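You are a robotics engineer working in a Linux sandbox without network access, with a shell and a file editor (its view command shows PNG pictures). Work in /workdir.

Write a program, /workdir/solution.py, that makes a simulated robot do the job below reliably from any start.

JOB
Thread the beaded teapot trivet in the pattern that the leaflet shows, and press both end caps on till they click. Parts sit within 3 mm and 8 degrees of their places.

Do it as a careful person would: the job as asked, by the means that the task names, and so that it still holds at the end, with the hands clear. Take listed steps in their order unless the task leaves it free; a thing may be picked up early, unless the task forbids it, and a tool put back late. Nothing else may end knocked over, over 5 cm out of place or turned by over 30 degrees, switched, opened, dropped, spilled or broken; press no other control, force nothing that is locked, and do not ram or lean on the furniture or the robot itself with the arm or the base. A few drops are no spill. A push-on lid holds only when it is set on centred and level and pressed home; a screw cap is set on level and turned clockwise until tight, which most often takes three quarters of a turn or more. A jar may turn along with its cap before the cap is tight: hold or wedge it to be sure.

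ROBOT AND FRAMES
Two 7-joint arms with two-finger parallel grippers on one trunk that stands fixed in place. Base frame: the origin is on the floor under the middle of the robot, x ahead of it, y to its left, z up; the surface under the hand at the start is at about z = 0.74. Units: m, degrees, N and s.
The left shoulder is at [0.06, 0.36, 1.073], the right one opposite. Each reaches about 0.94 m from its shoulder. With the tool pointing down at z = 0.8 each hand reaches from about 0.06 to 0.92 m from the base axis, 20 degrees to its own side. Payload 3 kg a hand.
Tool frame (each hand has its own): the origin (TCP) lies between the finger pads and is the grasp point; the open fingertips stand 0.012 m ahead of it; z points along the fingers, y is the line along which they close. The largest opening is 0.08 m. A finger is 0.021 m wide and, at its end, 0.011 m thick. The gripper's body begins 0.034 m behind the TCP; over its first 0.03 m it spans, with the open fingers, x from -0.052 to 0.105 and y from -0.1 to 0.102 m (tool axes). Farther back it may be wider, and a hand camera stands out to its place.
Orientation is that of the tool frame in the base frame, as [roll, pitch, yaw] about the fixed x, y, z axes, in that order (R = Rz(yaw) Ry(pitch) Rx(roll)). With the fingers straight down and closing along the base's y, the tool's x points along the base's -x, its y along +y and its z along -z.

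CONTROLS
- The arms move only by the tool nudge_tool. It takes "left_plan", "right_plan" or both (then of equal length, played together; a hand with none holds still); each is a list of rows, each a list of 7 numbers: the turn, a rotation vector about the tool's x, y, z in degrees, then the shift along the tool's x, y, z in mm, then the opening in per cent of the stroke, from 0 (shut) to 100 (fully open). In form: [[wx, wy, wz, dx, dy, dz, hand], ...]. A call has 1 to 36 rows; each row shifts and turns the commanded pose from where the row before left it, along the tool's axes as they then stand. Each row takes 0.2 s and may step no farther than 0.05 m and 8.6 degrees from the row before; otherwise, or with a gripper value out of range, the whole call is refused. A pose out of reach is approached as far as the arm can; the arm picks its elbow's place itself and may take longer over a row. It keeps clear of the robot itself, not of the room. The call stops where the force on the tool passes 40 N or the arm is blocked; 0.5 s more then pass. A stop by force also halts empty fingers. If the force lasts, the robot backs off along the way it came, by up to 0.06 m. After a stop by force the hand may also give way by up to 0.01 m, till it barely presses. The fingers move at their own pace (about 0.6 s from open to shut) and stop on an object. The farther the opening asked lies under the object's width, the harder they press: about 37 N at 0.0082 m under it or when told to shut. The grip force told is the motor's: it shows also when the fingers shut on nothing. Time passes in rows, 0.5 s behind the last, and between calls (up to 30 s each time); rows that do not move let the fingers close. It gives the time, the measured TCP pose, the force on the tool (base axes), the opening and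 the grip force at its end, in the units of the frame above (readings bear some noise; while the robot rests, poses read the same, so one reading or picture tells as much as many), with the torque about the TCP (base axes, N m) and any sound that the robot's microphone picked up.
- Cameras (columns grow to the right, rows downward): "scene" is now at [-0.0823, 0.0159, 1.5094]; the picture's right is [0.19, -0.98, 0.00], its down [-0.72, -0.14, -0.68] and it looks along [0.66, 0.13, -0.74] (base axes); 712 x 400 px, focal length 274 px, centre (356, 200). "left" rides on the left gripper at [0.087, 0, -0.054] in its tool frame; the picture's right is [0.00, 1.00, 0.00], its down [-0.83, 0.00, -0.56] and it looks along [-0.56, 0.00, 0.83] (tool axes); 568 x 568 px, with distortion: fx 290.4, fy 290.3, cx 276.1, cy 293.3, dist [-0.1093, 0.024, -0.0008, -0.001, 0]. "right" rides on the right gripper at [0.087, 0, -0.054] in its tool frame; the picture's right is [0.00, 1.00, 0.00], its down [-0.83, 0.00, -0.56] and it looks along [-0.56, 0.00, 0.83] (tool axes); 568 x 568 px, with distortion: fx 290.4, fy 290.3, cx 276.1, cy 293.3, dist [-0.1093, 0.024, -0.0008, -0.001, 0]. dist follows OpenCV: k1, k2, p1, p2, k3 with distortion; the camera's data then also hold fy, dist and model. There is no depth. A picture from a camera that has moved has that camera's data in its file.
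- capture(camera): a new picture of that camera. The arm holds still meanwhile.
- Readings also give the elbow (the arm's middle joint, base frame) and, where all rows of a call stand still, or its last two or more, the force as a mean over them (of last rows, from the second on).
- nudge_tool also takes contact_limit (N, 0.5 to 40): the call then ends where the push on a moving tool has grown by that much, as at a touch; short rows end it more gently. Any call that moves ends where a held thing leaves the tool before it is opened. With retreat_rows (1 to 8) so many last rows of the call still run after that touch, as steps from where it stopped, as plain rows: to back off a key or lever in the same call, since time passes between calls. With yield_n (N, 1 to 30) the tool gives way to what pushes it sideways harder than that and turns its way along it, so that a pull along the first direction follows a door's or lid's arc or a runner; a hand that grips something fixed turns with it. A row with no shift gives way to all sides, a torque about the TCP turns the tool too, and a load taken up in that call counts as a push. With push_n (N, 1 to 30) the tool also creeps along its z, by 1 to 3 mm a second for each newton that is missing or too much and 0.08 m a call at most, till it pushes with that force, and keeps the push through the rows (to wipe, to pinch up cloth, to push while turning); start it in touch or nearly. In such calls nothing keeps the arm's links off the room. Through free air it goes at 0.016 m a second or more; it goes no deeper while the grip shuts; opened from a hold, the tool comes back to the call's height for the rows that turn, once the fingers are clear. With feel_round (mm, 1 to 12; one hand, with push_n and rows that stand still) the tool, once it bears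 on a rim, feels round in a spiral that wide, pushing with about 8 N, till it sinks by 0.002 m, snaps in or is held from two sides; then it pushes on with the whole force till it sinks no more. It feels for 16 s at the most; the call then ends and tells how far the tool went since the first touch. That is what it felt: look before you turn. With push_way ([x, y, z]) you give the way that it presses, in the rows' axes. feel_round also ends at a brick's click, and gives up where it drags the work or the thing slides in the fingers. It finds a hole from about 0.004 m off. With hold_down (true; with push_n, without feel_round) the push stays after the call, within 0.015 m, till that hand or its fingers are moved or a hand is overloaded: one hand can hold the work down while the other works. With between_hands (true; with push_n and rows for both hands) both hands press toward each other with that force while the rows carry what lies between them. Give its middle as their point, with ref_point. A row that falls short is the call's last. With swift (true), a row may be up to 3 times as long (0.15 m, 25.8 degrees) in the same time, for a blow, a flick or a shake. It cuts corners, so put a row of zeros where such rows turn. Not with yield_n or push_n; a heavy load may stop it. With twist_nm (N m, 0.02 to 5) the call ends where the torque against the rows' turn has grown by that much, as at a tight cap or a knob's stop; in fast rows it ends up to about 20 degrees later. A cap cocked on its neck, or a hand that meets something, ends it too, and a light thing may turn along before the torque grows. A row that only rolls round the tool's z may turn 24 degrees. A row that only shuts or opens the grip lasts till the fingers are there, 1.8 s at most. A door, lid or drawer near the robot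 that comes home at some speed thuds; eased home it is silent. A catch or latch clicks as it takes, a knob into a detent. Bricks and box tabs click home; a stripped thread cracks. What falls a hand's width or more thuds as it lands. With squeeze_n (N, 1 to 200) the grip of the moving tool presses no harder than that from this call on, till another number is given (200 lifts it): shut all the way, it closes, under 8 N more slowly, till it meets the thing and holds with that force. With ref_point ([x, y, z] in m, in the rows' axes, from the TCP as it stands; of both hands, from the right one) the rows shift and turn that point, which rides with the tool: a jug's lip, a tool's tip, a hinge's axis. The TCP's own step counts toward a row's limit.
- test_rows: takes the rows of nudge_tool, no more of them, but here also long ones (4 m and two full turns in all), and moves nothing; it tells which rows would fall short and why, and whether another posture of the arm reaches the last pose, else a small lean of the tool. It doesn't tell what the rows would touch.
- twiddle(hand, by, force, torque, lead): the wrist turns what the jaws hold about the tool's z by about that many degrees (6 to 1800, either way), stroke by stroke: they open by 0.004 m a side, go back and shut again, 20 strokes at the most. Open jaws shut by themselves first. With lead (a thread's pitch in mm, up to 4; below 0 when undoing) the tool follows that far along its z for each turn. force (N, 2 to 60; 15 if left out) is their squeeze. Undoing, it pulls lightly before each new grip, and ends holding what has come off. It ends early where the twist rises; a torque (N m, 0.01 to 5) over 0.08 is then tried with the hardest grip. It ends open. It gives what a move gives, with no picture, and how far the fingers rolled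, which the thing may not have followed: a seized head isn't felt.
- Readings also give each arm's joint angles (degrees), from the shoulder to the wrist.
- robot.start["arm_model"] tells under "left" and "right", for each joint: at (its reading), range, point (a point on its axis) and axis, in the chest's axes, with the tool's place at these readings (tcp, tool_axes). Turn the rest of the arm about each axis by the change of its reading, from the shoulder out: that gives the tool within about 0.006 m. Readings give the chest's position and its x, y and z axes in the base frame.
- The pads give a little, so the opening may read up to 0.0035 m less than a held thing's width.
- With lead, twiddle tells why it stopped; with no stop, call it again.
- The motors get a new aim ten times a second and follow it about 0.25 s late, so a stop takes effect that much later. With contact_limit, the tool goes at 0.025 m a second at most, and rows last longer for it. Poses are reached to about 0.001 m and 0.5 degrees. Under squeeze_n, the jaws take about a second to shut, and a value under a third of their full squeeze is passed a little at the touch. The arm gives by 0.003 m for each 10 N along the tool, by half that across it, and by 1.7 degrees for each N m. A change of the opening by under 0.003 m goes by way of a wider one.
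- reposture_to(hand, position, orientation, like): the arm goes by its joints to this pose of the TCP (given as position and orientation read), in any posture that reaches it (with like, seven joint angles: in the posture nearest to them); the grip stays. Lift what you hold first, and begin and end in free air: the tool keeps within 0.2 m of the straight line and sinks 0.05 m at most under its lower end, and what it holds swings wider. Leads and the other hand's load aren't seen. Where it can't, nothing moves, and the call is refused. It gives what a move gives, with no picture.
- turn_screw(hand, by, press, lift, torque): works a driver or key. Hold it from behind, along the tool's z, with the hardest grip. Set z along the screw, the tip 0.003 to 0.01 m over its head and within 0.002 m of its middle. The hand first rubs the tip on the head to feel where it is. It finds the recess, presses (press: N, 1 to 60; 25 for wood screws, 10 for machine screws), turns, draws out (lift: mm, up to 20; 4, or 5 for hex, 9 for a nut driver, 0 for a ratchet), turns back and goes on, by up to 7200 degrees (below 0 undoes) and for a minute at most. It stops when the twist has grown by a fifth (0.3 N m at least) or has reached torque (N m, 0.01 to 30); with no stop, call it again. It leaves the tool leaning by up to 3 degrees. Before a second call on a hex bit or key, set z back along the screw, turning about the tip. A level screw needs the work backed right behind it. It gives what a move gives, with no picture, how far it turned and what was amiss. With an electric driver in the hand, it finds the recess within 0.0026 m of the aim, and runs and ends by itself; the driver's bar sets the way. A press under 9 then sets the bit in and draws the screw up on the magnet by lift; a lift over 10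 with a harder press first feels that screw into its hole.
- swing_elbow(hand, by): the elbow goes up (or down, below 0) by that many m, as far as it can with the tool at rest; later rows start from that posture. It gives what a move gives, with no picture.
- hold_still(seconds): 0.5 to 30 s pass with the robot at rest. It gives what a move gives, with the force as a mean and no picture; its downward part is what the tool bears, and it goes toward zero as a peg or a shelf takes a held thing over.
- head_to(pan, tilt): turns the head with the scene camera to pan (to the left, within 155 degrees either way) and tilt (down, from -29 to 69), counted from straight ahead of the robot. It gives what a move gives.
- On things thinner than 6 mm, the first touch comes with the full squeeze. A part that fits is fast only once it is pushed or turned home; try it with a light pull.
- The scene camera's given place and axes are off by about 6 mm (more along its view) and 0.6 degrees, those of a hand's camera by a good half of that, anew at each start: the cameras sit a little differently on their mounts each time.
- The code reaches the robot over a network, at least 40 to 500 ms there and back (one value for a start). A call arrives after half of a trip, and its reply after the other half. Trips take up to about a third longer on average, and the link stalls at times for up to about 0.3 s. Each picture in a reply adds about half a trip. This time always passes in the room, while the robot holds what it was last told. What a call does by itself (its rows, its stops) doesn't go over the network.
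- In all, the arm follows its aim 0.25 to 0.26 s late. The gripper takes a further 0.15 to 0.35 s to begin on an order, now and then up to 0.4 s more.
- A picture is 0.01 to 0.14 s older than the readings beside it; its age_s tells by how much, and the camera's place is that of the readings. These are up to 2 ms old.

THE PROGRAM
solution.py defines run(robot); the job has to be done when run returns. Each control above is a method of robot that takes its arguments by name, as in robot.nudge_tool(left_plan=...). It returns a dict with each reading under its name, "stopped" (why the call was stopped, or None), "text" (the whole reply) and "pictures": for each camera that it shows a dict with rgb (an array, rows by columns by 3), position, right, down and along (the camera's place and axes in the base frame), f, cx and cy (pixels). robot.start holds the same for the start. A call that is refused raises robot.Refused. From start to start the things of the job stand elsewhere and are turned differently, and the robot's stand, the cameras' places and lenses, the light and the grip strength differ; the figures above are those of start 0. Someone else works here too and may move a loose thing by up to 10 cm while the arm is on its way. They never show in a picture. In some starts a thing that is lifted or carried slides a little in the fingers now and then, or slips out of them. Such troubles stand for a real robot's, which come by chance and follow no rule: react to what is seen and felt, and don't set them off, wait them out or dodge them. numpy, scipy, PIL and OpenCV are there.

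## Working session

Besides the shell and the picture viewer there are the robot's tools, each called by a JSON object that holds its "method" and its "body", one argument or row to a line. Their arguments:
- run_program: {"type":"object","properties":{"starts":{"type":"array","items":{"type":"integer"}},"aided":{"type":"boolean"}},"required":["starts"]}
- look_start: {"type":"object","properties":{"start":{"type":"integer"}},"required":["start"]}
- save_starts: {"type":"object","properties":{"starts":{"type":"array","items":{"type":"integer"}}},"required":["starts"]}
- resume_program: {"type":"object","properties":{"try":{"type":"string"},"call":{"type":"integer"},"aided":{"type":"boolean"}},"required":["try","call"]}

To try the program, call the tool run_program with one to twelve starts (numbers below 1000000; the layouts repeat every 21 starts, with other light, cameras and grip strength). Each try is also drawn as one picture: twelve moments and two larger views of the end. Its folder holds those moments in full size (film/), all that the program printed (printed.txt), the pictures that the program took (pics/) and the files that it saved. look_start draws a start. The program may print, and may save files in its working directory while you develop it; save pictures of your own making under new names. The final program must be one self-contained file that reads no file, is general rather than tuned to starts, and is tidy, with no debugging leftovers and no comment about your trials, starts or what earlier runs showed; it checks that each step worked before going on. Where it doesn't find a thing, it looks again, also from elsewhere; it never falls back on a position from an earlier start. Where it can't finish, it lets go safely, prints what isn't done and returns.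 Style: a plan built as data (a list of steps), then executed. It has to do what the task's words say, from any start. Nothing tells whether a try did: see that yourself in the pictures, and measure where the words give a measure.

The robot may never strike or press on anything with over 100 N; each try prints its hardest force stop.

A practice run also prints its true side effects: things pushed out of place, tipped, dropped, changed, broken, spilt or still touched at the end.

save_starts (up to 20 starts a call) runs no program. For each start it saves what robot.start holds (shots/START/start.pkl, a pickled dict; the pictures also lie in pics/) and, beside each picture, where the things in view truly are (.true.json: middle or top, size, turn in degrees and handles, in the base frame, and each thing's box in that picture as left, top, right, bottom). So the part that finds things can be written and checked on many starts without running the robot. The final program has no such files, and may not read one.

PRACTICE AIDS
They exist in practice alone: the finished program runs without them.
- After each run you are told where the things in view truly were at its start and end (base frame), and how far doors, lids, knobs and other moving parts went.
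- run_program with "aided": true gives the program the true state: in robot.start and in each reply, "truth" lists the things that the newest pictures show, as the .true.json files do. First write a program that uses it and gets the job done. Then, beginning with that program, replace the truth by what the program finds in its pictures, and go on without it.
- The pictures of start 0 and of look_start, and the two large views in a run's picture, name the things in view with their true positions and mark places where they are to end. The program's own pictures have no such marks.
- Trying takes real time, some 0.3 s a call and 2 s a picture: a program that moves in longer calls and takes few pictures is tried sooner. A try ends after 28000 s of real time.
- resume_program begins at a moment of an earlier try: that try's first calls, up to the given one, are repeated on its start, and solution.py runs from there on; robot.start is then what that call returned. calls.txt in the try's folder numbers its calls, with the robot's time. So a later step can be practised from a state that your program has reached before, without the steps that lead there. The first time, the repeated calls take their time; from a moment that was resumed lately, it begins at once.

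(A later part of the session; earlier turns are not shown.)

View /tmp/a.png

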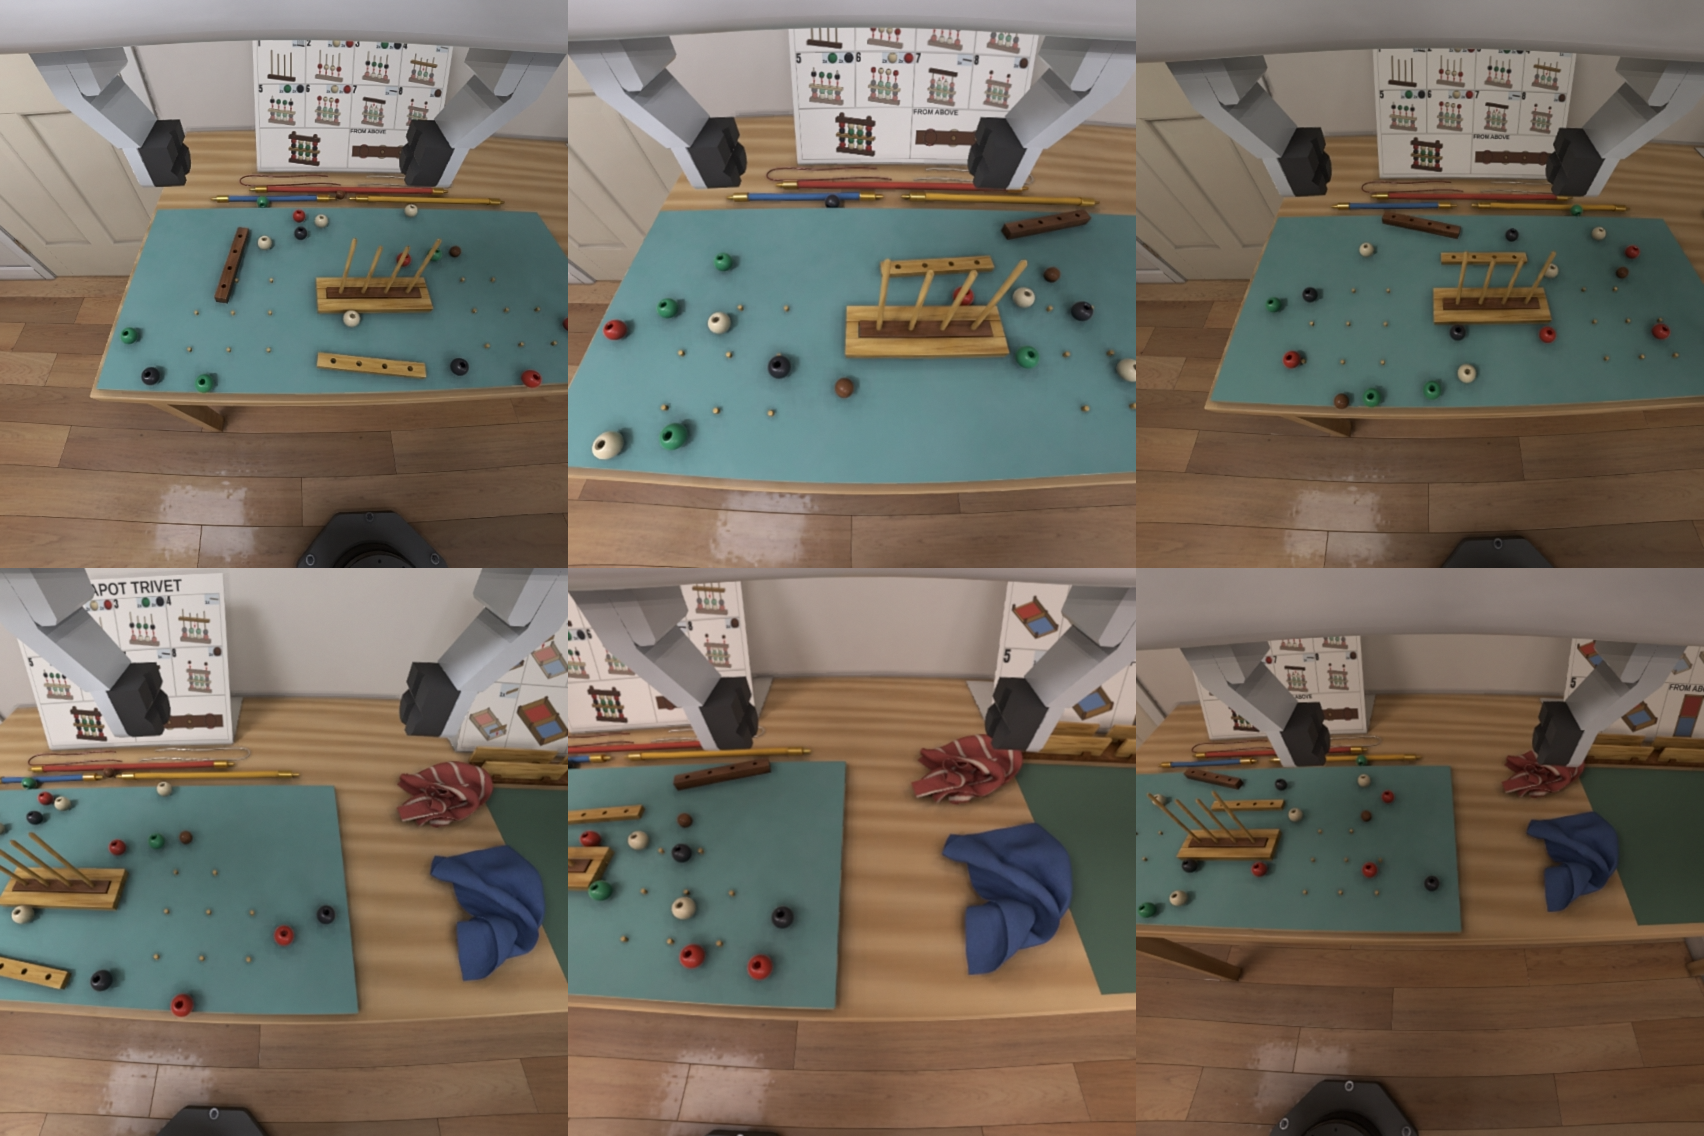

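```bash
mkdir -p /workdir/dev; cd /workdir; cat > dev/base0.py <<'EOF'
import numpy as np, cv2, pickle, time
from scipy.spatial.transform import Rotation as Rot

def rpy(o): return Rot.from_euler('xyz', o, degrees=True).as_matrix()
DOWN = np.diag([-1.0, 1.0, -1.0])
def Rz(a): return Rot.from_euler('z', a, degrees=True).as_matrix()
def Ry(a): return Rot.from_euler('y', a, degrees=True).as_matrix()
def Rx(a): return Rot.from_euler('x', a, degrees=True).as_matrix()

class Bot:
    def __init__(s, robot):
        s.r = robot; s.last = robot.start
        s.grip = {h: 100.0*min(1,robot.start[h+'_finger_gap']/0.08) for h in ('left','right')}
    def pose(s, h):
        return np.array(s.last[h+'_position']), rpy(s.last[h+'_orientation'])
    def rows(s, p0, R0, p1, R1, g, step=0.045, turn=8.0):
        rv = Rot.from_matrix(R0.T@R1).as_rotvec()
        n = int(max(1, np.ceil(np.linalg.norm(p1-p0)/step), np.ceil(np.degrees(np.linalg.norm(rv))/turn)))
        out=[]; R=R0
        for i in range(n):
            d = R.T@(p1-p0)/n*1000
            out.append([*np.degrees(rv/n), *d, g])
            R = R@Rot.from_rotvec(rv/n).as_matrix()
        return [[float(v) for v in r] for r in out]
    def go(s, h, p, R, g=None, step=0.045, **kw):
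        if g is not None: s.grip[h]=g
        p0,R0 = s.pose(h)
        rows = s.rows(p0,R0,np.array(p,float),R,s.grip[h],step)
        for i in range(0,len(rows),36):
            t=time.time()
            s.last = s.r.nudge_tool(**{h+'_plan':rows[i:i+36]}, **kw)
        p1,R1=s.pose(h)
        print('go',h,np.round(p,4),'err',np.round((p1-p)*1000,1),np.round(np.degrees(Rot.from_matrix(R.T@R1).as_rotvec()),2),s.last['stopped'],list(s.last.get('pictures',{}).keys()),'t',s.last['time'], 'F',s.last[h+'_contact_force'])
        return s.last
    def cap(s, c):
        r = s.r.capture(camera=c)
        return r['pictures'][c]
EOF
cat dev/base0.py > solution.py; cat >> solution.py <<'EOF'

def run(robot):
    b = Bot(robot)
    r=b.go('left',[0.62,0.17,1.0],DOWN)
    print(r['text'])
    print(r.keys())
    b.cap('left')
    b.go('left',[0.80,0.17,0.98],Ry(-45)@DOWN)
    b.cap('left')
    b.go('left',[0.88,0.17,0.98],Ry(-45)@DOWN)
    b.cap('left')
    b.go('left',[0.88,0.10,0.96],Ry(-45)@DOWN)
    b.cap('left')
    b.go('left',[0.88,0.24,0.96],Ry(-45)@DOWN)
    b.cap('left')
    b.go('left',[0.62,0.17,0.98],DOWN)
    b.go('left',[0.58,0.17,0.90],Ry(-30)@DOWN)
    r=robot.capture(camera='left')
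    print(r['text'], r.keys())
    b.go('left',[0.62,0.17,0.93],Ry(0)@DOWN)
    b.cap('left')
EOF
```

```text
(no output)
```

{"method": "run_program", "body": {
  "starts": [0],
  "aided": true
}}

```text
start 0: the program ran to its end; ended at 17 s after 15 calls; force stops 0; side effects: none; picture: runs/003_start0/film.png
truly, at the start (base frame, m): large red bead middle [0.803, -0.02, 0.763], turned 3.0 degrees; large cream bead middle [0.822, -0.098, 0.763], turned 24.0 degrees; large cream bead middle [0.725, -0.019, 0.763], turned 94.0 degrees; large red bead middle [0.55, 0.198, 0.763], turned -131.0 degrees; large black bead middle [0.549, -0.025, 0.763], turned -174.0 degrees; large green bead middle [0.547, 0.121, 0.763], turned 129.0 degrees; large green bead middle [0.702, -0.077, 0.763], turned 80.0 degrees; large black bead middle [0.552, -0.157, 0.763], turned -24.0 degrees; large black bead middle [0.654, 0.459, 0.763], turned 112.0 degrees; large green bead middle [0.857, 0.312, 0.763], turned -44.0 degrees; large green bead middle [0.626, 0.509, 0.763], turned 163.0 degrees; large black bead middle [0.673, 0.387, 0.763], turned 71.0 degrees; large red bead middle [0.552, -0.074, 0.763], turned -139.0 degrees; large cream bead middle [0.522, 0.265, 0.763], turned -96.0 degrees; large cream bead middle [0.551, 0.393, 0.763], turned 155.0 degrees; large red bead middle [0.759, -0.114, 0.763], turned 21.0 degrees
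truly, at the end (base frame, m): large red bead middle [0.803, -0.02, 0.763], turned 3.0 degrees; large cream bead middle [0.822, -0.098, 0.763], turned 24.0 degrees; large cream bead middle [0.725, -0.019, 0.763], turned 94.0 degrees; large red bead middle [0.55, 0.198, 0.763], turned -131.0 degrees; large black bead middle [0.549, -0.025, 0.763], turned -174.0 degrees; large green bead middle [0.547, 0.121, 0.763], turned 129.0 degrees; large green bead middle [0.702, -0.077, 0.763], turned 80.0 degrees; large black bead middle [0.552, -0.157, 0.763], turned -24.0 degrees; large black bead middle [0.654, 0.459, 0.763], turned 112.0 degrees; large green bead middle [0.857, 0.312, 0.763], turned -44.0 degrees; large green bead middle [0.626, 0.509, 0.763], turned 163.0 degrees; large black bead middle [0.673, 0.387, 0.763], turned 71.0 degrees; large red bead middle [0.552, -0.074, 0.763], turned -139.0 degrees; large cream bead middle [0.522, 0.265, 0.763], turned -96.0 degrees; large cream bead middle [0.551, 0.393, 0.763], turned 155.0 degrees; large red bead middle [0.759, -0.114, 0.763], turned 21.0 degrees
go left [0.62 0.17 1.  ] err [0.1 0.7 0.4] [-0.  0. -0.] None [] t 2.4 F [-0.1, 1.2, -0.3]
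time: 2.4
left_position: [0.6201, 0.1707, 1.0004]
left_orientation: [180.0, 0.0, -180.0]
left_contact_force: [-0.1, 1.2, -0.3]
left_ft_torque: [0.0, 0.0, -0.03]
left_finger_gap: 0.08
left_gripper_force: 0.0
left_joint angles: [9.3, 11.7, 9.8, 114.5, -2.4, 54.0, 20.4]
left_elbow: [0.1966, 0.3211, 1.365]
right_position: [0.5005, -0.1541, 1.0481]
right_orientation: [-180.0, 0.0, -180.0]
right_contact_force: [0.0, -0.5, -0.5]
right_ft_torque: [0.0, 0.01, 0.01]
right_finger_gap: 0.08
right_gripper_force: 0.0
right_joint angles: [19.1, -9.0, 5.8, 132.4, 1.1, 56.6, 24.2]
right_elbow: [0.0865, -0.3443, 1.3953]
left joints allow a turn about the tool's z of: [230.0, -100.0]
chest position: [0.0, 0.0001, 1.0731]
chest axes: [[1.0, 0.0, 0.0], [0.0, 1.0, 0.0], [0.0, 0.0, 1.0]]
head pan, tilt: [11.1, 47.4]
dict_keys(['stopped', 'text', 'time', 'left_position', 'left_orientation', 'left_contact_force', 'left_ft_torque', 'left_finger_gap', 'left_gripper_force', 'left_joint angles', 'left_elbow', 'right_position', 'right_orientation', 'right_contact_force', 'right_ft_torque', 'right_finger_gap', 'right_gripper_force', 'right_joint angles', 'right_elbow', "left joints allow a turn about the tool's z of", 'chest position', 'chest axes', 'head pan, tilt', 'truth', 'pictures'])
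go left [0.8  0.17 0.98] err [-1.9  1.   2.2] [ 0.06  0.1  -0.14] None [] t 5.5 F [-0.4, 0.0, 0.9]
go left [0.88 0.17 0.98] err [-0.2 -1.1 -1.7] [-0.06 -0.2   0.14] None [] t 7.1 F [-0.3, -1.2, 0.3]
go left [0.88 0.1  0.96] err [ 1.9  0.4 -0.7] [-0.2  0.1  0. ] None [] t 8.6 F [-0.9, -0.1, -0.4]
go left [0.88 0.24 0.96] err [-0.5  0.2  1.4] [0.07 0.1  0.07] None [] t 10.5 F [0.0, 0.0, 0.0]
go left [0.62 0.17 0.98] err [-0.6 -1.  -0.6] [ 0.  -0.1  0.1] None [] t 13.0 F [-0.1, 0.3, 0.6]
go left [0.58 0.17 0.9 ] err [ 0.5  0.  -1.6] [ 0.1  -0.1  -0.17] None [] t 14.8 F [-0.3, -0.9, -1.8]
taken dict_keys(['stopped', 'text', 'taken', 'truth', 'pictures'])
go left [0.62 0.17 0.93] err [ 0.7 -0.2  1. ] [-0.   0.2  0.2] None [] t 16.8 F [1.2, -0.1, 0.6]
```

```bash
cd /workdir; ls -R runs/003_start0; cat runs/003_start0/calls.txt | cut -c1-200; python3 -c "
from PIL import Image
import glob
fs=sorted(glob.glob('runs/003_start0/pics/*left.png'))
print(fs)
fs=fs[-7:]
W=Image.new('RGB',(568*3,568*2))
for i,f in enumerate(fs[1:]):
    W.paste(Image.open(f).rotate(180),((i%3)*568,(i//3)*568))
W.save('/tmp/a.png')
"
```

```text
runs/003_start0:
calls.txt
film
film.png
pics
printed.txt
solution.py

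runs/003_start0/film:
00_0s.png
01_0s.png
02_6s.png
03_6s.png
04_6s.png
05_11s.png
06_11s.png
07_17s.png
08_17s.png
09_17s.png
10_17s.png
11_17s.png

runs/003_start0/pics:
000_left.json
000_left.png
000_right.json
000_right.png
000_scene.json
000_scene.png
002_left.json
002_left.png
005_left.json
005_left.png
007_left.json
007_left.png
009_left.json
009_left.png
011_left.json
011_left.png
015_left.json
015_left.png
018_left.json
018_left.png
1 2.4 s nudge_tool
2 2.7 s capture
3 5.5 s nudge_tool
4 5.7 s capture
5 7.1 s nudge_tool
6 7.4 s capture
7 8.6 s nudge_tool
8 8.8 s capture
9 10.5 s nudge_tool
10 10.7 s capture
11 13.0 s nudge_tool
12 14.8 s nudge_tool
13 15.0 s capture
14 16.8 s nudge_tool
15 17.1 s capture
['runs/003_start0/pics/000_left.png', 'runs/003_start0/pics/002_left.png', 'runs/003_start0/pics/005_left.png', 'runs/003_start0/pics/007_left.png', 'runs/003_start0/pics/009_left.png', 'runs/003_start0/pics/011_left.png', 'runs/003_start0/pics/015_left.png', 'runs/003_start0/pics/018_left.png']
```

View /tmp/a.png

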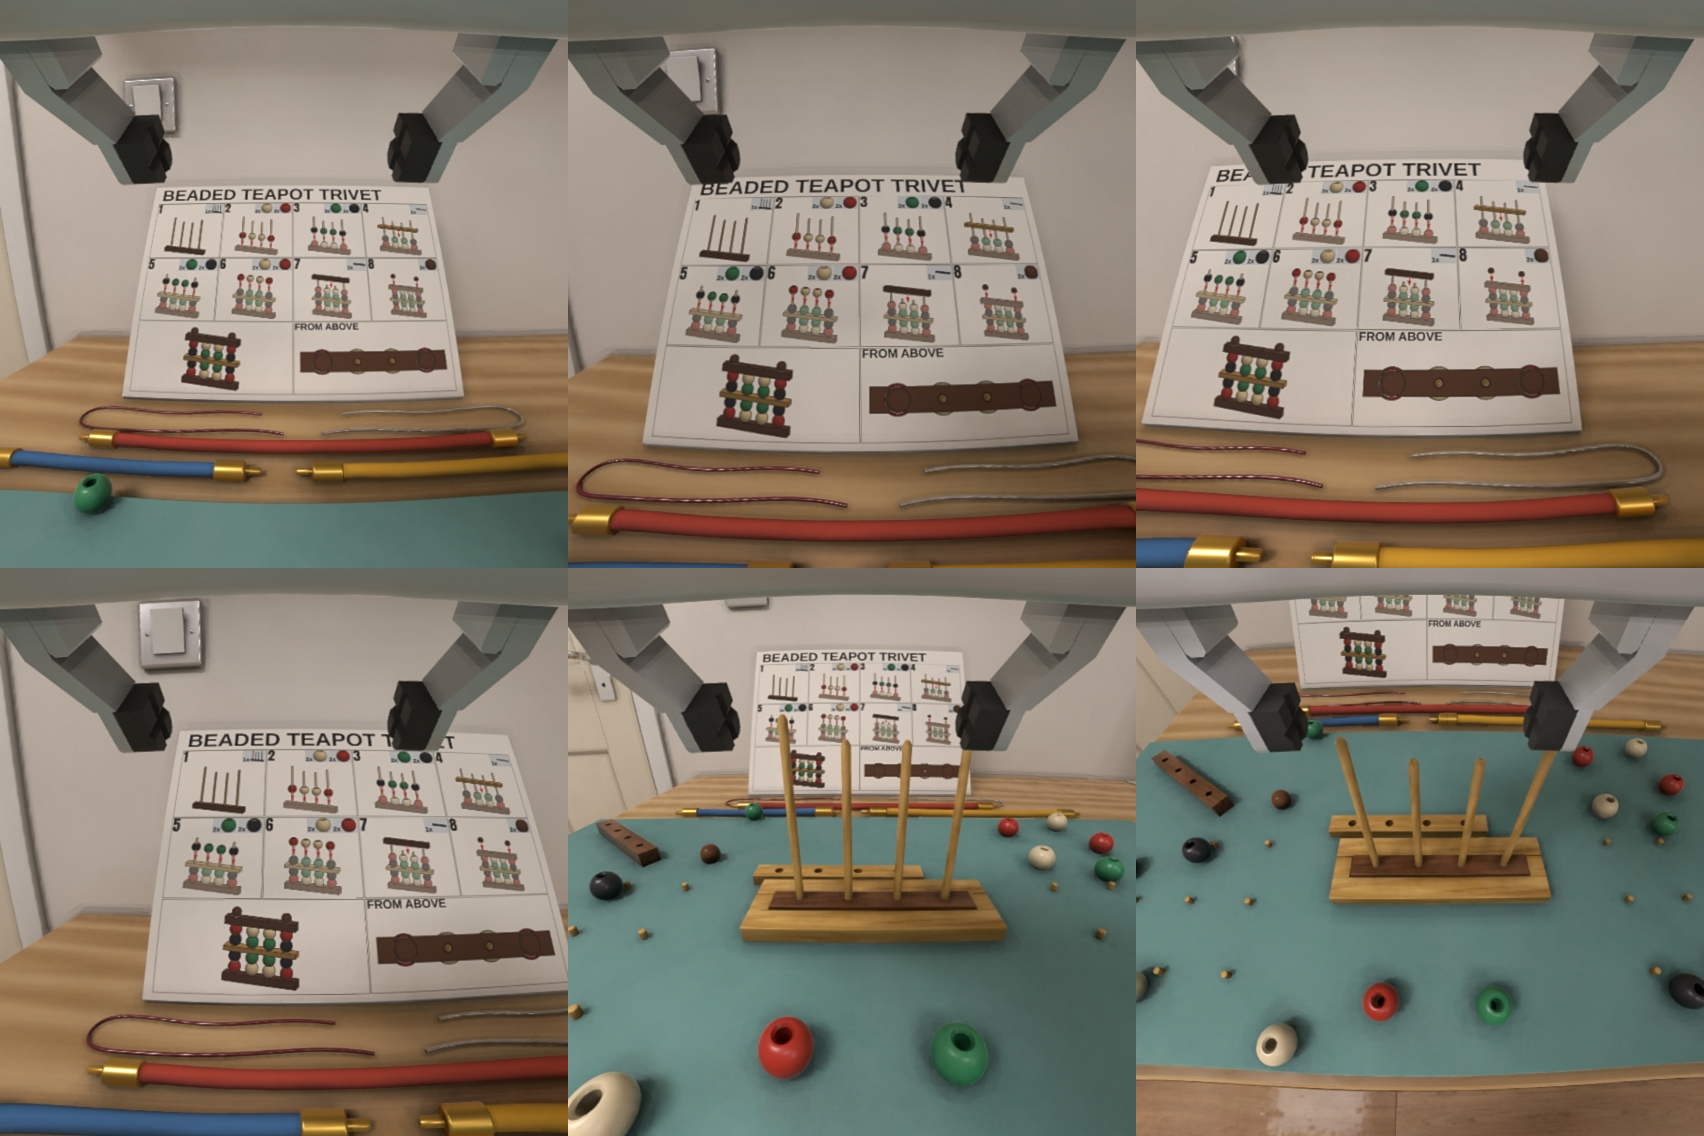

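```bash
cd /workdir; python3 -c "
from PIL import Image
im=Image.open('runs/003_start0/pics/007_left.png').rotate(180).crop((65,165,520,455)).resize((455*7//2,290*7//2),Image.LANCZOS); im.save('/tmp/a.png')
im=Image.open('runs/003_start0/pics/015_left.png').rotate(180).crop((0,120,568,540)).resize((568*5//2,420*5//2),Image.LANCZOS); im.save('/tmp/b.png')
"
```

```text
(no output)
```

View /tmp/a.png

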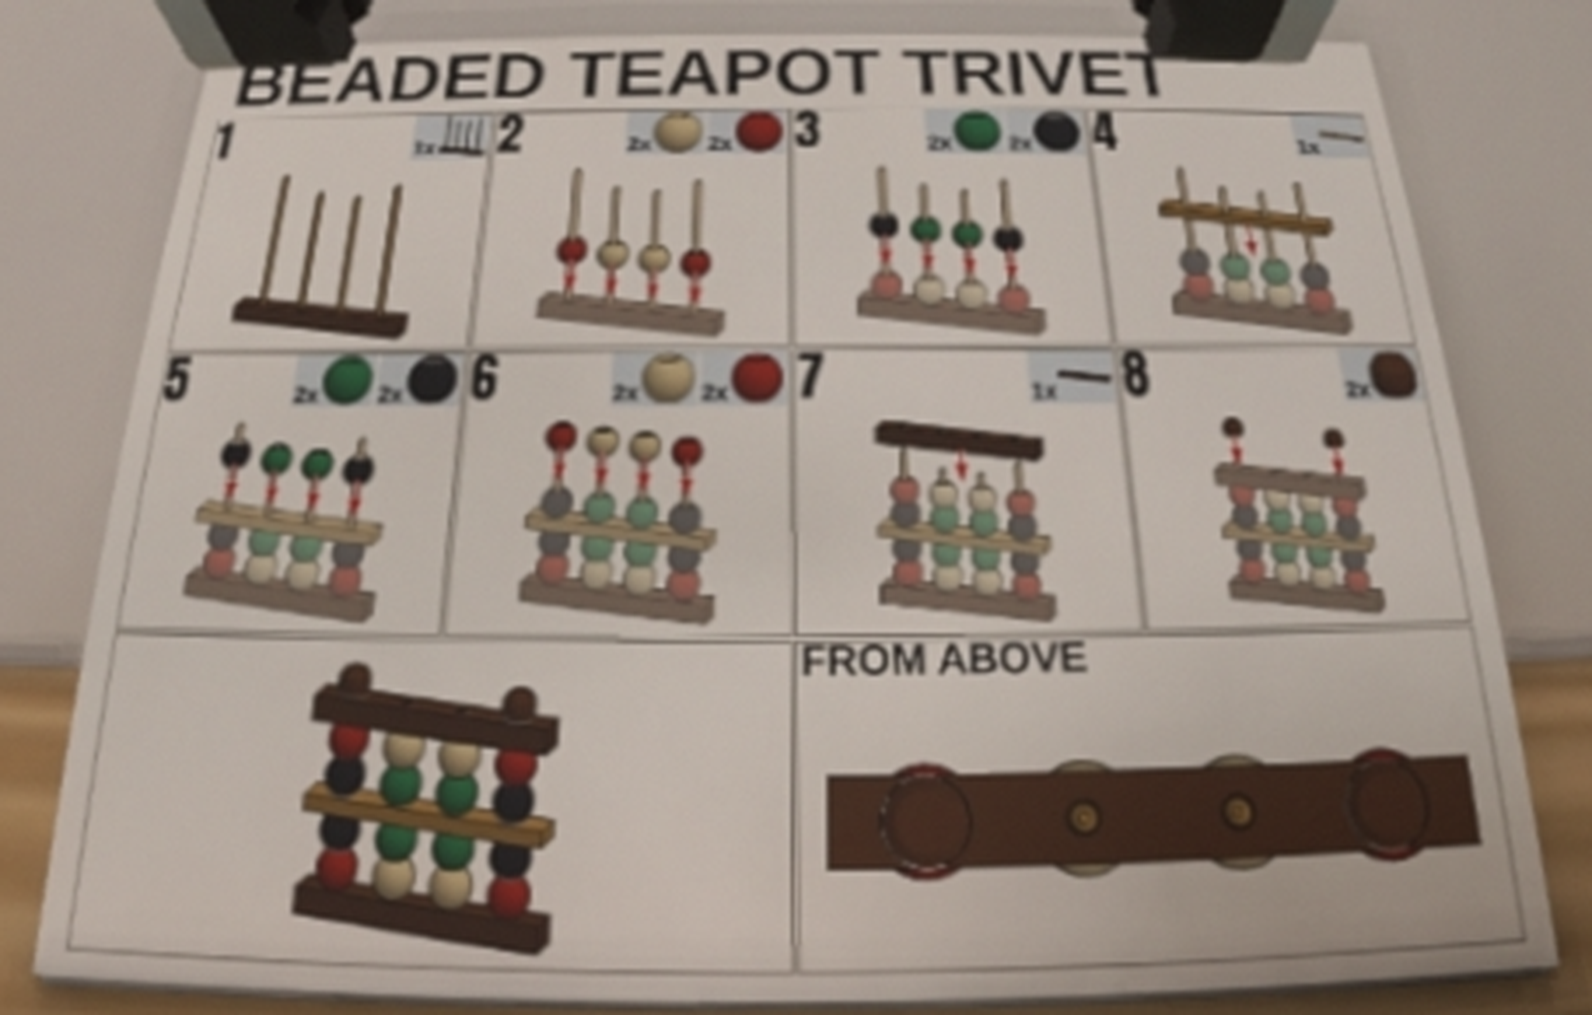

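View /tmp/b.png

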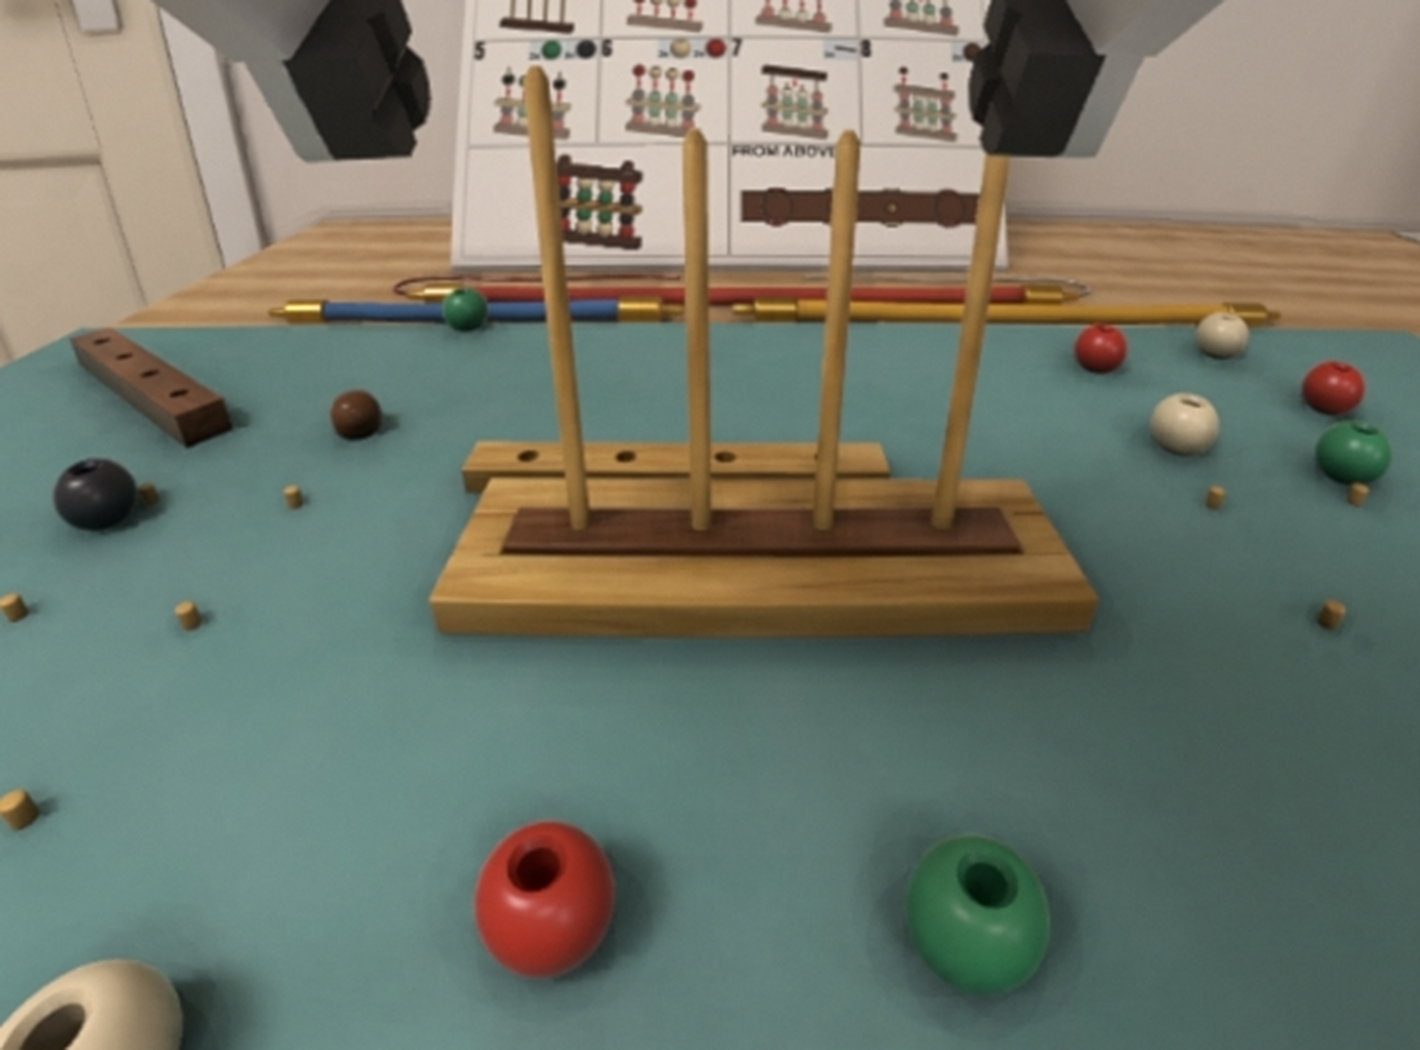

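```bash
cd /workdir; python3 -c "
import pickle,numpy as np
from scipy.spatial.transform import Rotation as Rot
for s in range(8):
    d=pickle.load(open(f'shots/{s}/start.pkl','rb'))
    for h in ('left','right'):
        R=Rot.from_euler('xyz',d[h+'_orientation'],degrees=True).as_matrix()
        p=d['pictures'][h]
        print(s,h,np.round(R.T@(p['position']-d[h+'_position'])*1000,1),np.round(R.T@p['along'],4),np.round(R.T@p['right'],4))
"
cat dev/base0.py > solution.py; cat >> solution.py <<'EOF'

def run(robot):
    b = Bot(robot)
    def rel(h):
        pic=b.cap(h); p,R=b.pose(h)
        print('   cam in tool',np.round(R.T@(pic['position']-p)*1000,1),np.round(R.T@pic['along'],4),np.round(R.T@pic['right'],4))
    def row(h,r,n=1):
        b.last=robot.nudge_tool(**{h+'_plan':[r]*n})
        print('   row',r,n,b.last[h+'_position'],b.last[h+'_orientation'],b.last['time'],b.last[h+'_contact_force'])
    b.go('left',[0.62,0.17,0.95],DOWN)
    row('left',[0,0,0,0,0,0,100]);row('left',[0,0,0,0,0,0,100],5)
    rel('left')
    for d in (0.5,0.5,0.5,-0.5,-0.5,-0.5,-0.5,2,-2):
        row('left',[0,0,0,d,0,0,100])
    for d in (0.5,0.5,-0.5,-0.5,2,-2):
        row('left',[0,0,0,0,d,0,100])
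    for d in (10,10,-10,-10):
        row('left',[0,0,0,0,0,d,100])
    b.go('left',[0.70,0.17,0.97],Ry(25)@DOWN); rel('left')
    b.go('left',[0.66,0.25,0.95],Rz(-60)@DOWN); rel('left')
    b.go('left',[0.66,0.08,0.95],Rz(60)@DOWN); rel('left')
    b.go('left',[0.66,0.17,0.95],Rz(-90)@DOWN); rel('left')
    print(b.last['text'])
    # look at the left gripper with the right camera
    b.go('left',[0.60,0.15,1.05],DOWN,g=32)
    Rr=Rz(90)@Ry(-56)@DOWN
    b.go('right',[0.58,-0.12,1.12],Rr); b.cap('right')
    b.go('left',[0.60,0.15,1.05],Rz(-90)@DOWN); b.cap('right'); b.cap('left')
    b.go('left',[0.60,0.15,1.05],Rz(-90)@DOWN,g=100); row('left',[0,0,0,0,0,0,100],3); b.cap('right')
    b.go('left',[0.60,0.15,1.05],Rz(-45)@DOWN); b.cap('right')
    b.go('left',[0.60,0.05,1.07],DOWN); b.cap('right')
    b.go('left',[0.60,0.05,1.07],DOWN,g=0); row('left',[0,0,0,0,0,0,0],3); b.cap('left')
    print(b.last['text'])
EOF
```

```text
0 left [ 86.4   0.8 -53. ] [-5.626e-01 -4.000e-04  8.268e-01] [-3.e-04  1.e+00  3.e-04]
0 right [ 85.8  -0.1 -54.5] [-5.625e-01 -6.000e-04  8.268e-01] [-4.e-04  1.e+00  4.e-04]
1 left [ 87.    0.5 -52.8] [-0.5625  0.0012  0.8268] [ 1.4e-03  1.0e+00 -5.0e-04]
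1 right [ 86.5   0.6 -54.2] [-0.5628  0.0015  0.8267] [ 0.0011  1.     -0.0011]
2 left [ 86.5   0.9 -53. ] [-5.624e-01  1.000e-04  8.269e-01] [0.0017 1.     0.0012]
2 right [ 85.9   0.2 -54.6] [-5.622e-01 -2.000e-04  8.270e-01] [0.0018 1.     0.0016]
3 left [ 85.7   0.  -53. ] [-5.617e-01  2.000e-04  8.273e-01] [ 5.e-04  1.e+00 -0.e+00]
3 right [ 86.3  -0.6 -54.3] [-5.619e-01  1.000e-04  8.272e-01] [3.e-04 1.e+00 1.e-04]
4 left [ 87.2   0.6 -53.3] [-5.615e-01  5.000e-04  8.274e-01] [ 3.e-04  1.e+00 -4.e-04]
4 right [ 86.6   0.2 -54.1] [-5.612e-01  5.000e-04  8.277e-01] [ 6.e-04  1.e+00 -2.e-04]
5 left [ 85.9   0.2 -53.1] [-0.562   0.0016  0.8271] [ 0.0015  1.     -0.001 ]
5 right [ 85.9  -0.4 -54.7] [-0.5622  0.0014  0.827 ] [ 1.5e-03  1.0e+00 -8.0e-04]
6 left [ 87.1   0.5 -53.1] [-5.618e-01 -5.000e-04  8.272e-01] [-4.e-04  1.e+00  3.e-04]
6 right [ 86.2   0.4 -54.2] [-0.5619  0.      0.8273] [2.e-04 1.e+00 2.e-04]
7 left [ 86.6  -0.5 -53.2] [-0.5623 -0.      0.827 ] [7.e-04 1.e+00 4.e-04]
7 right [ 87.2  -0.3 -53.9] [-0.5626 -0.      0.8268] [7.e-04 1.e+00 4.e-04]
```

{"method": "run_program", "body": {
  "starts": [0]
}}

```text
start 0: the program ran to its end; ended at 59 s after 47 calls; force stops 0; side effects: none; picture: runs/004_start0/film.png
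truly, at the start (base frame, m): large red bead middle [0.803, -0.02, 0.763], turned 3.0 degrees; large cream bead middle [0.822, -0.098, 0.763], turned 24.0 degrees; large cream bead middle [0.725, -0.019, 0.763], turned 94.0 degrees; large red bead middle [0.55, 0.198, 0.763], turned -131.0 degrees; large black bead middle [0.549, -0.025, 0.763], turned -174.0 degrees; large green bead middle [0.547, 0.121, 0.763], turned 129.0 degrees; large green bead middle [0.702, -0.077, 0.763], turned 80.0 degrees; large black bead middle [0.552, -0.157, 0.763], turned -24.0 degrees; large black bead middle [0.654, 0.459, 0.763], turned 112.0 degrees; large green bead middle [0.857, 0.312, 0.763], turned -44.0 degrees; large green bead middle [0.626, 0.509, 0.763], turned 163.0 degrees; large black bead middle [0.673, 0.387, 0.763], turned 71.0 degrees; large red bead middle [0.552, -0.074, 0.763], turned -139.0 degrees; large cream bead middle [0.522, 0.265, 0.763], turned -96.0 degrees; large cream bead middle [0.551, 0.393, 0.763], turned 155.0 degrees; large red bead middle [0.759, -0.114, 0.763], turned 21.0 degrees
truly, at the end (base frame, m): large red bead middle [0.803, -0.02, 0.763], turned 3.0 degrees; large cream bead middle [0.822, -0.098, 0.763], turned 24.0 degrees; large cream bead middle [0.725, -0.019, 0.763], turned 94.0 degrees; large red bead middle [0.55, 0.198, 0.763], turned -131.0 degrees; large black bead middle [0.549, -0.025, 0.763], turned -174.0 degrees; large green bead middle [0.547, 0.121, 0.763], turned 129.0 degrees; large green bead middle [0.702, -0.077, 0.763], turned 80.0 degrees; large black bead middle [0.552, -0.157, 0.763], turned -24.0 degrees; large black bead middle [0.654, 0.459, 0.763], turned 112.0 degrees; large green bead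 middle [0.857, 0.312, 0.763], turned -44.0 degrees; large green bead middle [0.626, 0.509, 0.763], turned 163.0 degrees; large black bead middle [0.673, 0.387, 0.763], turned 71.0 degrees; large red bead middle [0.552, -0.074, 0.763], turned -139.0 degrees; large cream bead middle [0.522, 0.265, 0.763], turned -96.0 degrees; large cream bead middle [0.551, 0.393, 0.763], turned 155.0 degrees; large red bead middle [0.759, -0.114, 0.763], turned 21.0 degrees
ct_force: [-0.5, -0.1, 0.3]
left_ft_torque: [0.04, -0.02, 0.0]
left_finger_gap: 0.08
left_gripper_force: 0.1
left_joint angles: [-3.4, 22.8, 22.8, 108.2, -11.4, 50.8, -65.3]
left_elbow: [0.2542, 0.3406, 1.337]
right_position: [0.5004, -0.1544, 1.0481]
right_orientation: [-180.0, 0.0, -180.0]
right_contact_force: [0.4, 0.2, -0.1]
right_ft_torque: [0.0, 0.03, -0.01]
right_finger_gap: 0.08
right_gripper_force: 0.1
right_joint angles: [19.1, -9.0, 5.8, 132.4, 1.1, 56.6, 24.2]
right_elbow: [0.0865, -0.3443, 1.3953]
left joints allow a turn about the tool's z of: [170.0, -190.0]
chest position: [0.0001, 0.0, 1.0731]
chest axes: [[1.0, 0.0, -0.0001], [0.0, 1.0, 0.0001], [0.0001, -0.0001, 1.0]]
head pan, tilt: [11.1, 47.4]
go left [0.6  0.15 1.05] err [1.  0.6 0.9] [ 0.3  0.3 -0.3] None [] t 40.0 F [0.1, -0.3, 0.2]
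go right [ 0.58 -0.12  1.12] err [ 0.  -0.3  1.1] [ 0.1  -0.   -0.34] None [] t 43.5 F [-0.2, 0.1, 0.5]
go left [0.6  0.15 1.05] err [-1.5  0.1 -1. ] [-0.1  0.1  0.3] None [] t 47.0 F [-0.9, -0.6, -0.3]
go left [0.6  0.15 1.05] err [ 0.2 -0.8  0.4] [-0.   0.1  0.1] None [] t 49.1 F [0.1, -0.2, 0.6]
   row [0, 0, 0, 0, 0, 0, 100] 3 [0.6002, 0.1492, 1.0504] [-180.0, -0.1, 89.9] 50.5 [0.3, -0.7, -0.7]
go left [0.6  0.15 1.05] err [ 0.3 -0.5 -0.6] [ 0.  -0.  -0.5] None [] t 52.8 F [-0.3, -0.7, 0.4]
go left [0.6  0.05 1.07] err [ 0.2  0.1 -1.1] [-0.1 -0.1  0.2] None [] t 55.1 F [0.0, 0.9, -0.1]
go left [0.6  0.05 1.07] err [ 0.2 -0.1  0.4] [ 0.1  0.3 -0. ] None [] t 57.1 F [-0.4, 2.0, -0.1]
   row [0, 0, 0, 0, 0, 0, 0] 3 [0.6002, 0.0499, 1.0703] [-179.9, -0.3, 180.0] 58.4 [0.3, 0.7, -0.3]
time: 58.4
left_position: [0.6002, 0.0499, 1.0703]
left_orientation: [-179.9, -0.3, 180.0]
left_contact_force: [0.3, 0.7, -0.3]
left_mean force: [0.32, 0.08, 0.12]
left_ft_torque: [-0.01, 0.0, 0.04]
left_finger_gap: 0.0
left_gripper_force: 28.7
left_joint angles: [13.6, 13.7, 17.8, 101.4, -4.2, 65.8, 32.7]
left_elbow: [0.2018, 0.3008, 1.36]
right_position: [0.5795, -0.1203, 1.1213]
right_orientation: [-179.5, 56.0, -89.6]
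right_contact_force: [-0.6, 0.7, 0.4]
right_mean force: [-0.17, 0.03, 0.16]
right_ft_torque: [0.01, 0.0, -0.01]
right_finger_gap: 0.08
right_gripper_force: 0.1
right_joint angles: [32.1, -1.6, -20.7, 122.5, 63.6, 64.2, -111.7]
right_elbow: [0.1315, -0.3477, 1.3885]
left joints allow a turn about the tool's z of: [270.0, -90.0]
chest position: [0.0, 0.0001, 1.0731]
chest axes: [[1.0, 0.0, 0.0], [0.0, 1.0, 0.0], [0.0, 0.0, 1.0]]
head pan, tilt: [11.1, 47.4]
```

```bash
cd /workdir; head -48 runs/004_start0/printed.txt; python3 -c "
from PIL import Image
import glob
fs=sorted(glob.glob('runs/004_start0/pics/*.png'))
print(fs)
fs=fs[-7:]
fs=[f for f in fs if 'right' in f]+[fs[-1]]
W=Image.new('RGB',(568*3,568*2))
for i,f in enumerate(fs):
    W.paste(Image.open(f).rotate(180),((i%3)*568,(i//3)*568))
W.save('/tmp/a.png')
"
```

```text
go left [0.62 0.17 0.95] err [-0.1 -0.3  0.4] [-0.2  0.2  0. ] None [] t 1.7 F [-0.1, 0.0, -0.5]
   row [0, 0, 0, 0, 0, 0, 100] 1 [0.6201, 0.1697, 0.9505] [180.0, 0.0, 180.0] 2.6 [0.0, -0.3, -1.0]
   row [0, 0, 0, 0, 0, 0, 100] 5 [0.6201, 0.1698, 0.9504] [180.0, 0.0, 180.0] 4.4 [-0.4, 0.8, 0.0]
   cam in tool [ 86.1   0.5 -53. ] [-5.626e-01 -3.000e-04  8.268e-01] [-3.e-04  1.e+00  1.e-04]
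   row [0, 0, 0, 0.5, 0, 0, 100] 1 [0.6201, 0.1698, 0.9504] [180.0, 0.0, 180.0] 5.8 [0.3, -1.1, -0.8]
   row [0, 0, 0, 0.5, 0, 0, 100] 1 [0.6201, 0.1698, 0.9504] [180.0, 0.0, 180.0] 6.8 [-0.1, -0.8, -0.4]
   row [0, 0, 0, 0.5, 0, 0, 100] 1 [0.619, 0.1694, 0.9504] [180.0, 0.0, 180.0] 7.7 [0.7, 0.4, -0.6]
   row [0, 0, 0, -0.5, 0, 0, 100] 1 [0.6189, 0.1695, 0.9503] [180.0, 0.0, 180.0] 8.6 [0.2, 0.1, 0.5]
   row [0, 0, 0, -0.5, 0, 0, 100] 1 [0.6189, 0.1695, 0.9503] [180.0, 0.0, 180.0] 9.6 [-0.5, -1.0, 0.3]
   row [0, 0, 0, -0.5, 0, 0, 100] 1 [0.62, 0.1699, 0.9503] [180.0, 0.0, 180.0] 10.5 [-0.4, 0.8, 0.4]
   row [0, 0, 0, -0.5, 0, 0, 100] 1 [0.62, 0.1699, 0.9505] [180.0, 0.0, 180.0] 11.4 [-1.0, 0.3, 0.1]
   row [0, 0, 0, 2, 0, 0, 100] 1 [0.6185, 0.1702, 0.9501] [180.0, 0.0, 180.0] 12.4 [0.1, 0.7, -0.1]
   row [0, 0, 0, -2, 0, 0, 100] 1 [0.6202, 0.1703, 0.9499] [180.0, 0.0, 180.0] 13.3 [-0.2, 0.0, 0.2]
   row [0, 0, 0, 0, 0.5, 0, 100] 1 [0.6202, 0.1703, 0.9501] [180.0, 0.0, 180.0] 14.2 [-0.7, 0.1, -0.1]
   row [0, 0, 0, 0, 0.5, 0, 100] 1 [0.6206, 0.1712, 0.9505] [180.0, 0.0, 180.0] 15.2 [0.2, 0.6, 0.1]
   row [0, 0, 0, 0, -0.5, 0, 100] 1 [0.6206, 0.1703, 0.9505] [180.0, 0.0, 180.0] 16.1 [-0.4, -0.4, -0.8]
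   row [0, 0, 0, 0, -0.5, 0, 100] 1 [0.6206, 0.1703, 0.9505] [180.0, 0.0, 180.0] 17.1 [0.3, 0.7, 0.8]
   row [0, 0, 0, 0, 2, 0, 100] 1 [0.6214, 0.1719, 0.9504] [180.0, 0.0, 180.0] 18.0 [0.2, 0.6, 0.1]
   row [0, 0, 0, 0, -2, 0, 100] 1 [0.6207, 0.1699, 0.9504] [180.0, 0.0, 180.0] 18.9 [0.3, 0.5, -0.1]
   row [0, 0, 0, 0, 0, 10, 100] 1 [0.621, 0.1697, 0.94] [180.0, 0.0, 180.0] 19.9 [-0.2, 0.1, 0.4]
   row [0, 0, 0, 0, 0, 10, 100] 1 [0.6202, 0.1692, 0.9307] [180.0, 0.0, 180.0] 20.8 [-0.3, 0.5, 0.1]
   row [0, 0, 0, 0, 0, -10, 100] 1 [0.6198, 0.1695, 0.9394] [180.0, 0.0, 180.0] 21.7 [0.2, -0.6, 0.0]
   row [0, 0, 0, 0, 0, -10, 100] 1 [0.6196, 0.1694, 0.9495] [180.0, 0.0, 180.0] 22.6 [-0.2, 0.1, -0.6]
go left [0.7  0.17 0.97] err [1.5 0.4 1.4] [0.12 0.   0.18] None [] t 24.3 F [-0.8, -0.2, 1.2]
   cam in tool [ 85.4   0.6 -52.7] [-0.5612  0.001   0.8277] [ 2.0e-04  1.0e+00 -1.1e-03]
go left [0.66 0.25 0.95] err [-2.5  0.4 -0.5] [-0.3  0.2  0. ] None [] t 27.2 F [-0.3, -0.4, -0.5]
   cam in tool [ 87.2   1.1 -53.1] [-5.614e-01  8.000e-04  8.276e-01] [1.9e-03 1.0e+00 2.0e-04]
go left [0.66 0.08 0.95] err [2.6 1.  0. ] [-0.2  0.1 -0.3] None [] t 31.5 F [-0.8, -0.1, 0.6]
   cam in tool [ 86.5   0.5 -53.1] [-0.562  -0.0035  0.8271] [-0.0039  1.      0.0017]
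go left [0.66 0.17 0.95] err [-0.4 -0.6  0.8] [-0.4 -0.   0.4] None [] t 36.4 F [-0.5, -0.1, 0.3]
   cam in tool [ 87.7   0.2 -53.1] [-0.5621  0.0021  0.8271] [ 3.5e-03  1.0e+00 -2.0e-04]
time: 36.4
left_position: [0.6596, 0.1694, 0.9508]
left_orientation: [179.6, 0.0, 89.6]
left_contact_force: [-0.5, -0.1, 0.3]
left_ft_torque: [0.04, -0.02, 0.0]
left_finger_gap: 0.08
left_gripper_force: 0.1
left_joint angles: [-3.4, 22.8, 22.8, 108.2, -11.4, 50.8, -65.3]
left_elbow: [0.2542, 0.3406, 1.337]
right_position: [0.5004, -0.1544, 1.0481]
right_orientation: [-180.0, 0.0, -180.0]
right_contact_force: [0.4, 0.2, -0.1]
right_ft_torque: [0.0, 0.03, -0.01]
right_finger_gap: 0.08
right_gripper_force: 0.1
right_joint angles: [19.1, -9.0, 5.8, 132.4, 1.1, 56.6, 24.2]
right_elbow: [0.0865, -0.3443, 1.3953]
['runs/004_start0/pics/000_left.png', 'runs/004_start0/pics/000_right.png', 'runs/004_start0/pics/000_scene.png', 'runs/004_start0/pics/004_left.png', 'runs/004_start0/pics/029_left.png', 'runs/004_start0/pics/031_left.png', 'runs/004_start0/pics/034_left.png', 'runs/004_start0/pics/036_left.png', 'runs/004_start0/pics/041_right.png', 'runs/004_start0/pics/043_right.png', 'runs/004_start0/pics/044_left.png', 'runs/004_start0/pics/048_right.png', 'runs/004_start0/pics/050_right.png', 'runs/004_start0/pics/053_right.png', 'runs/004_start0/pics/056_left.png']
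```

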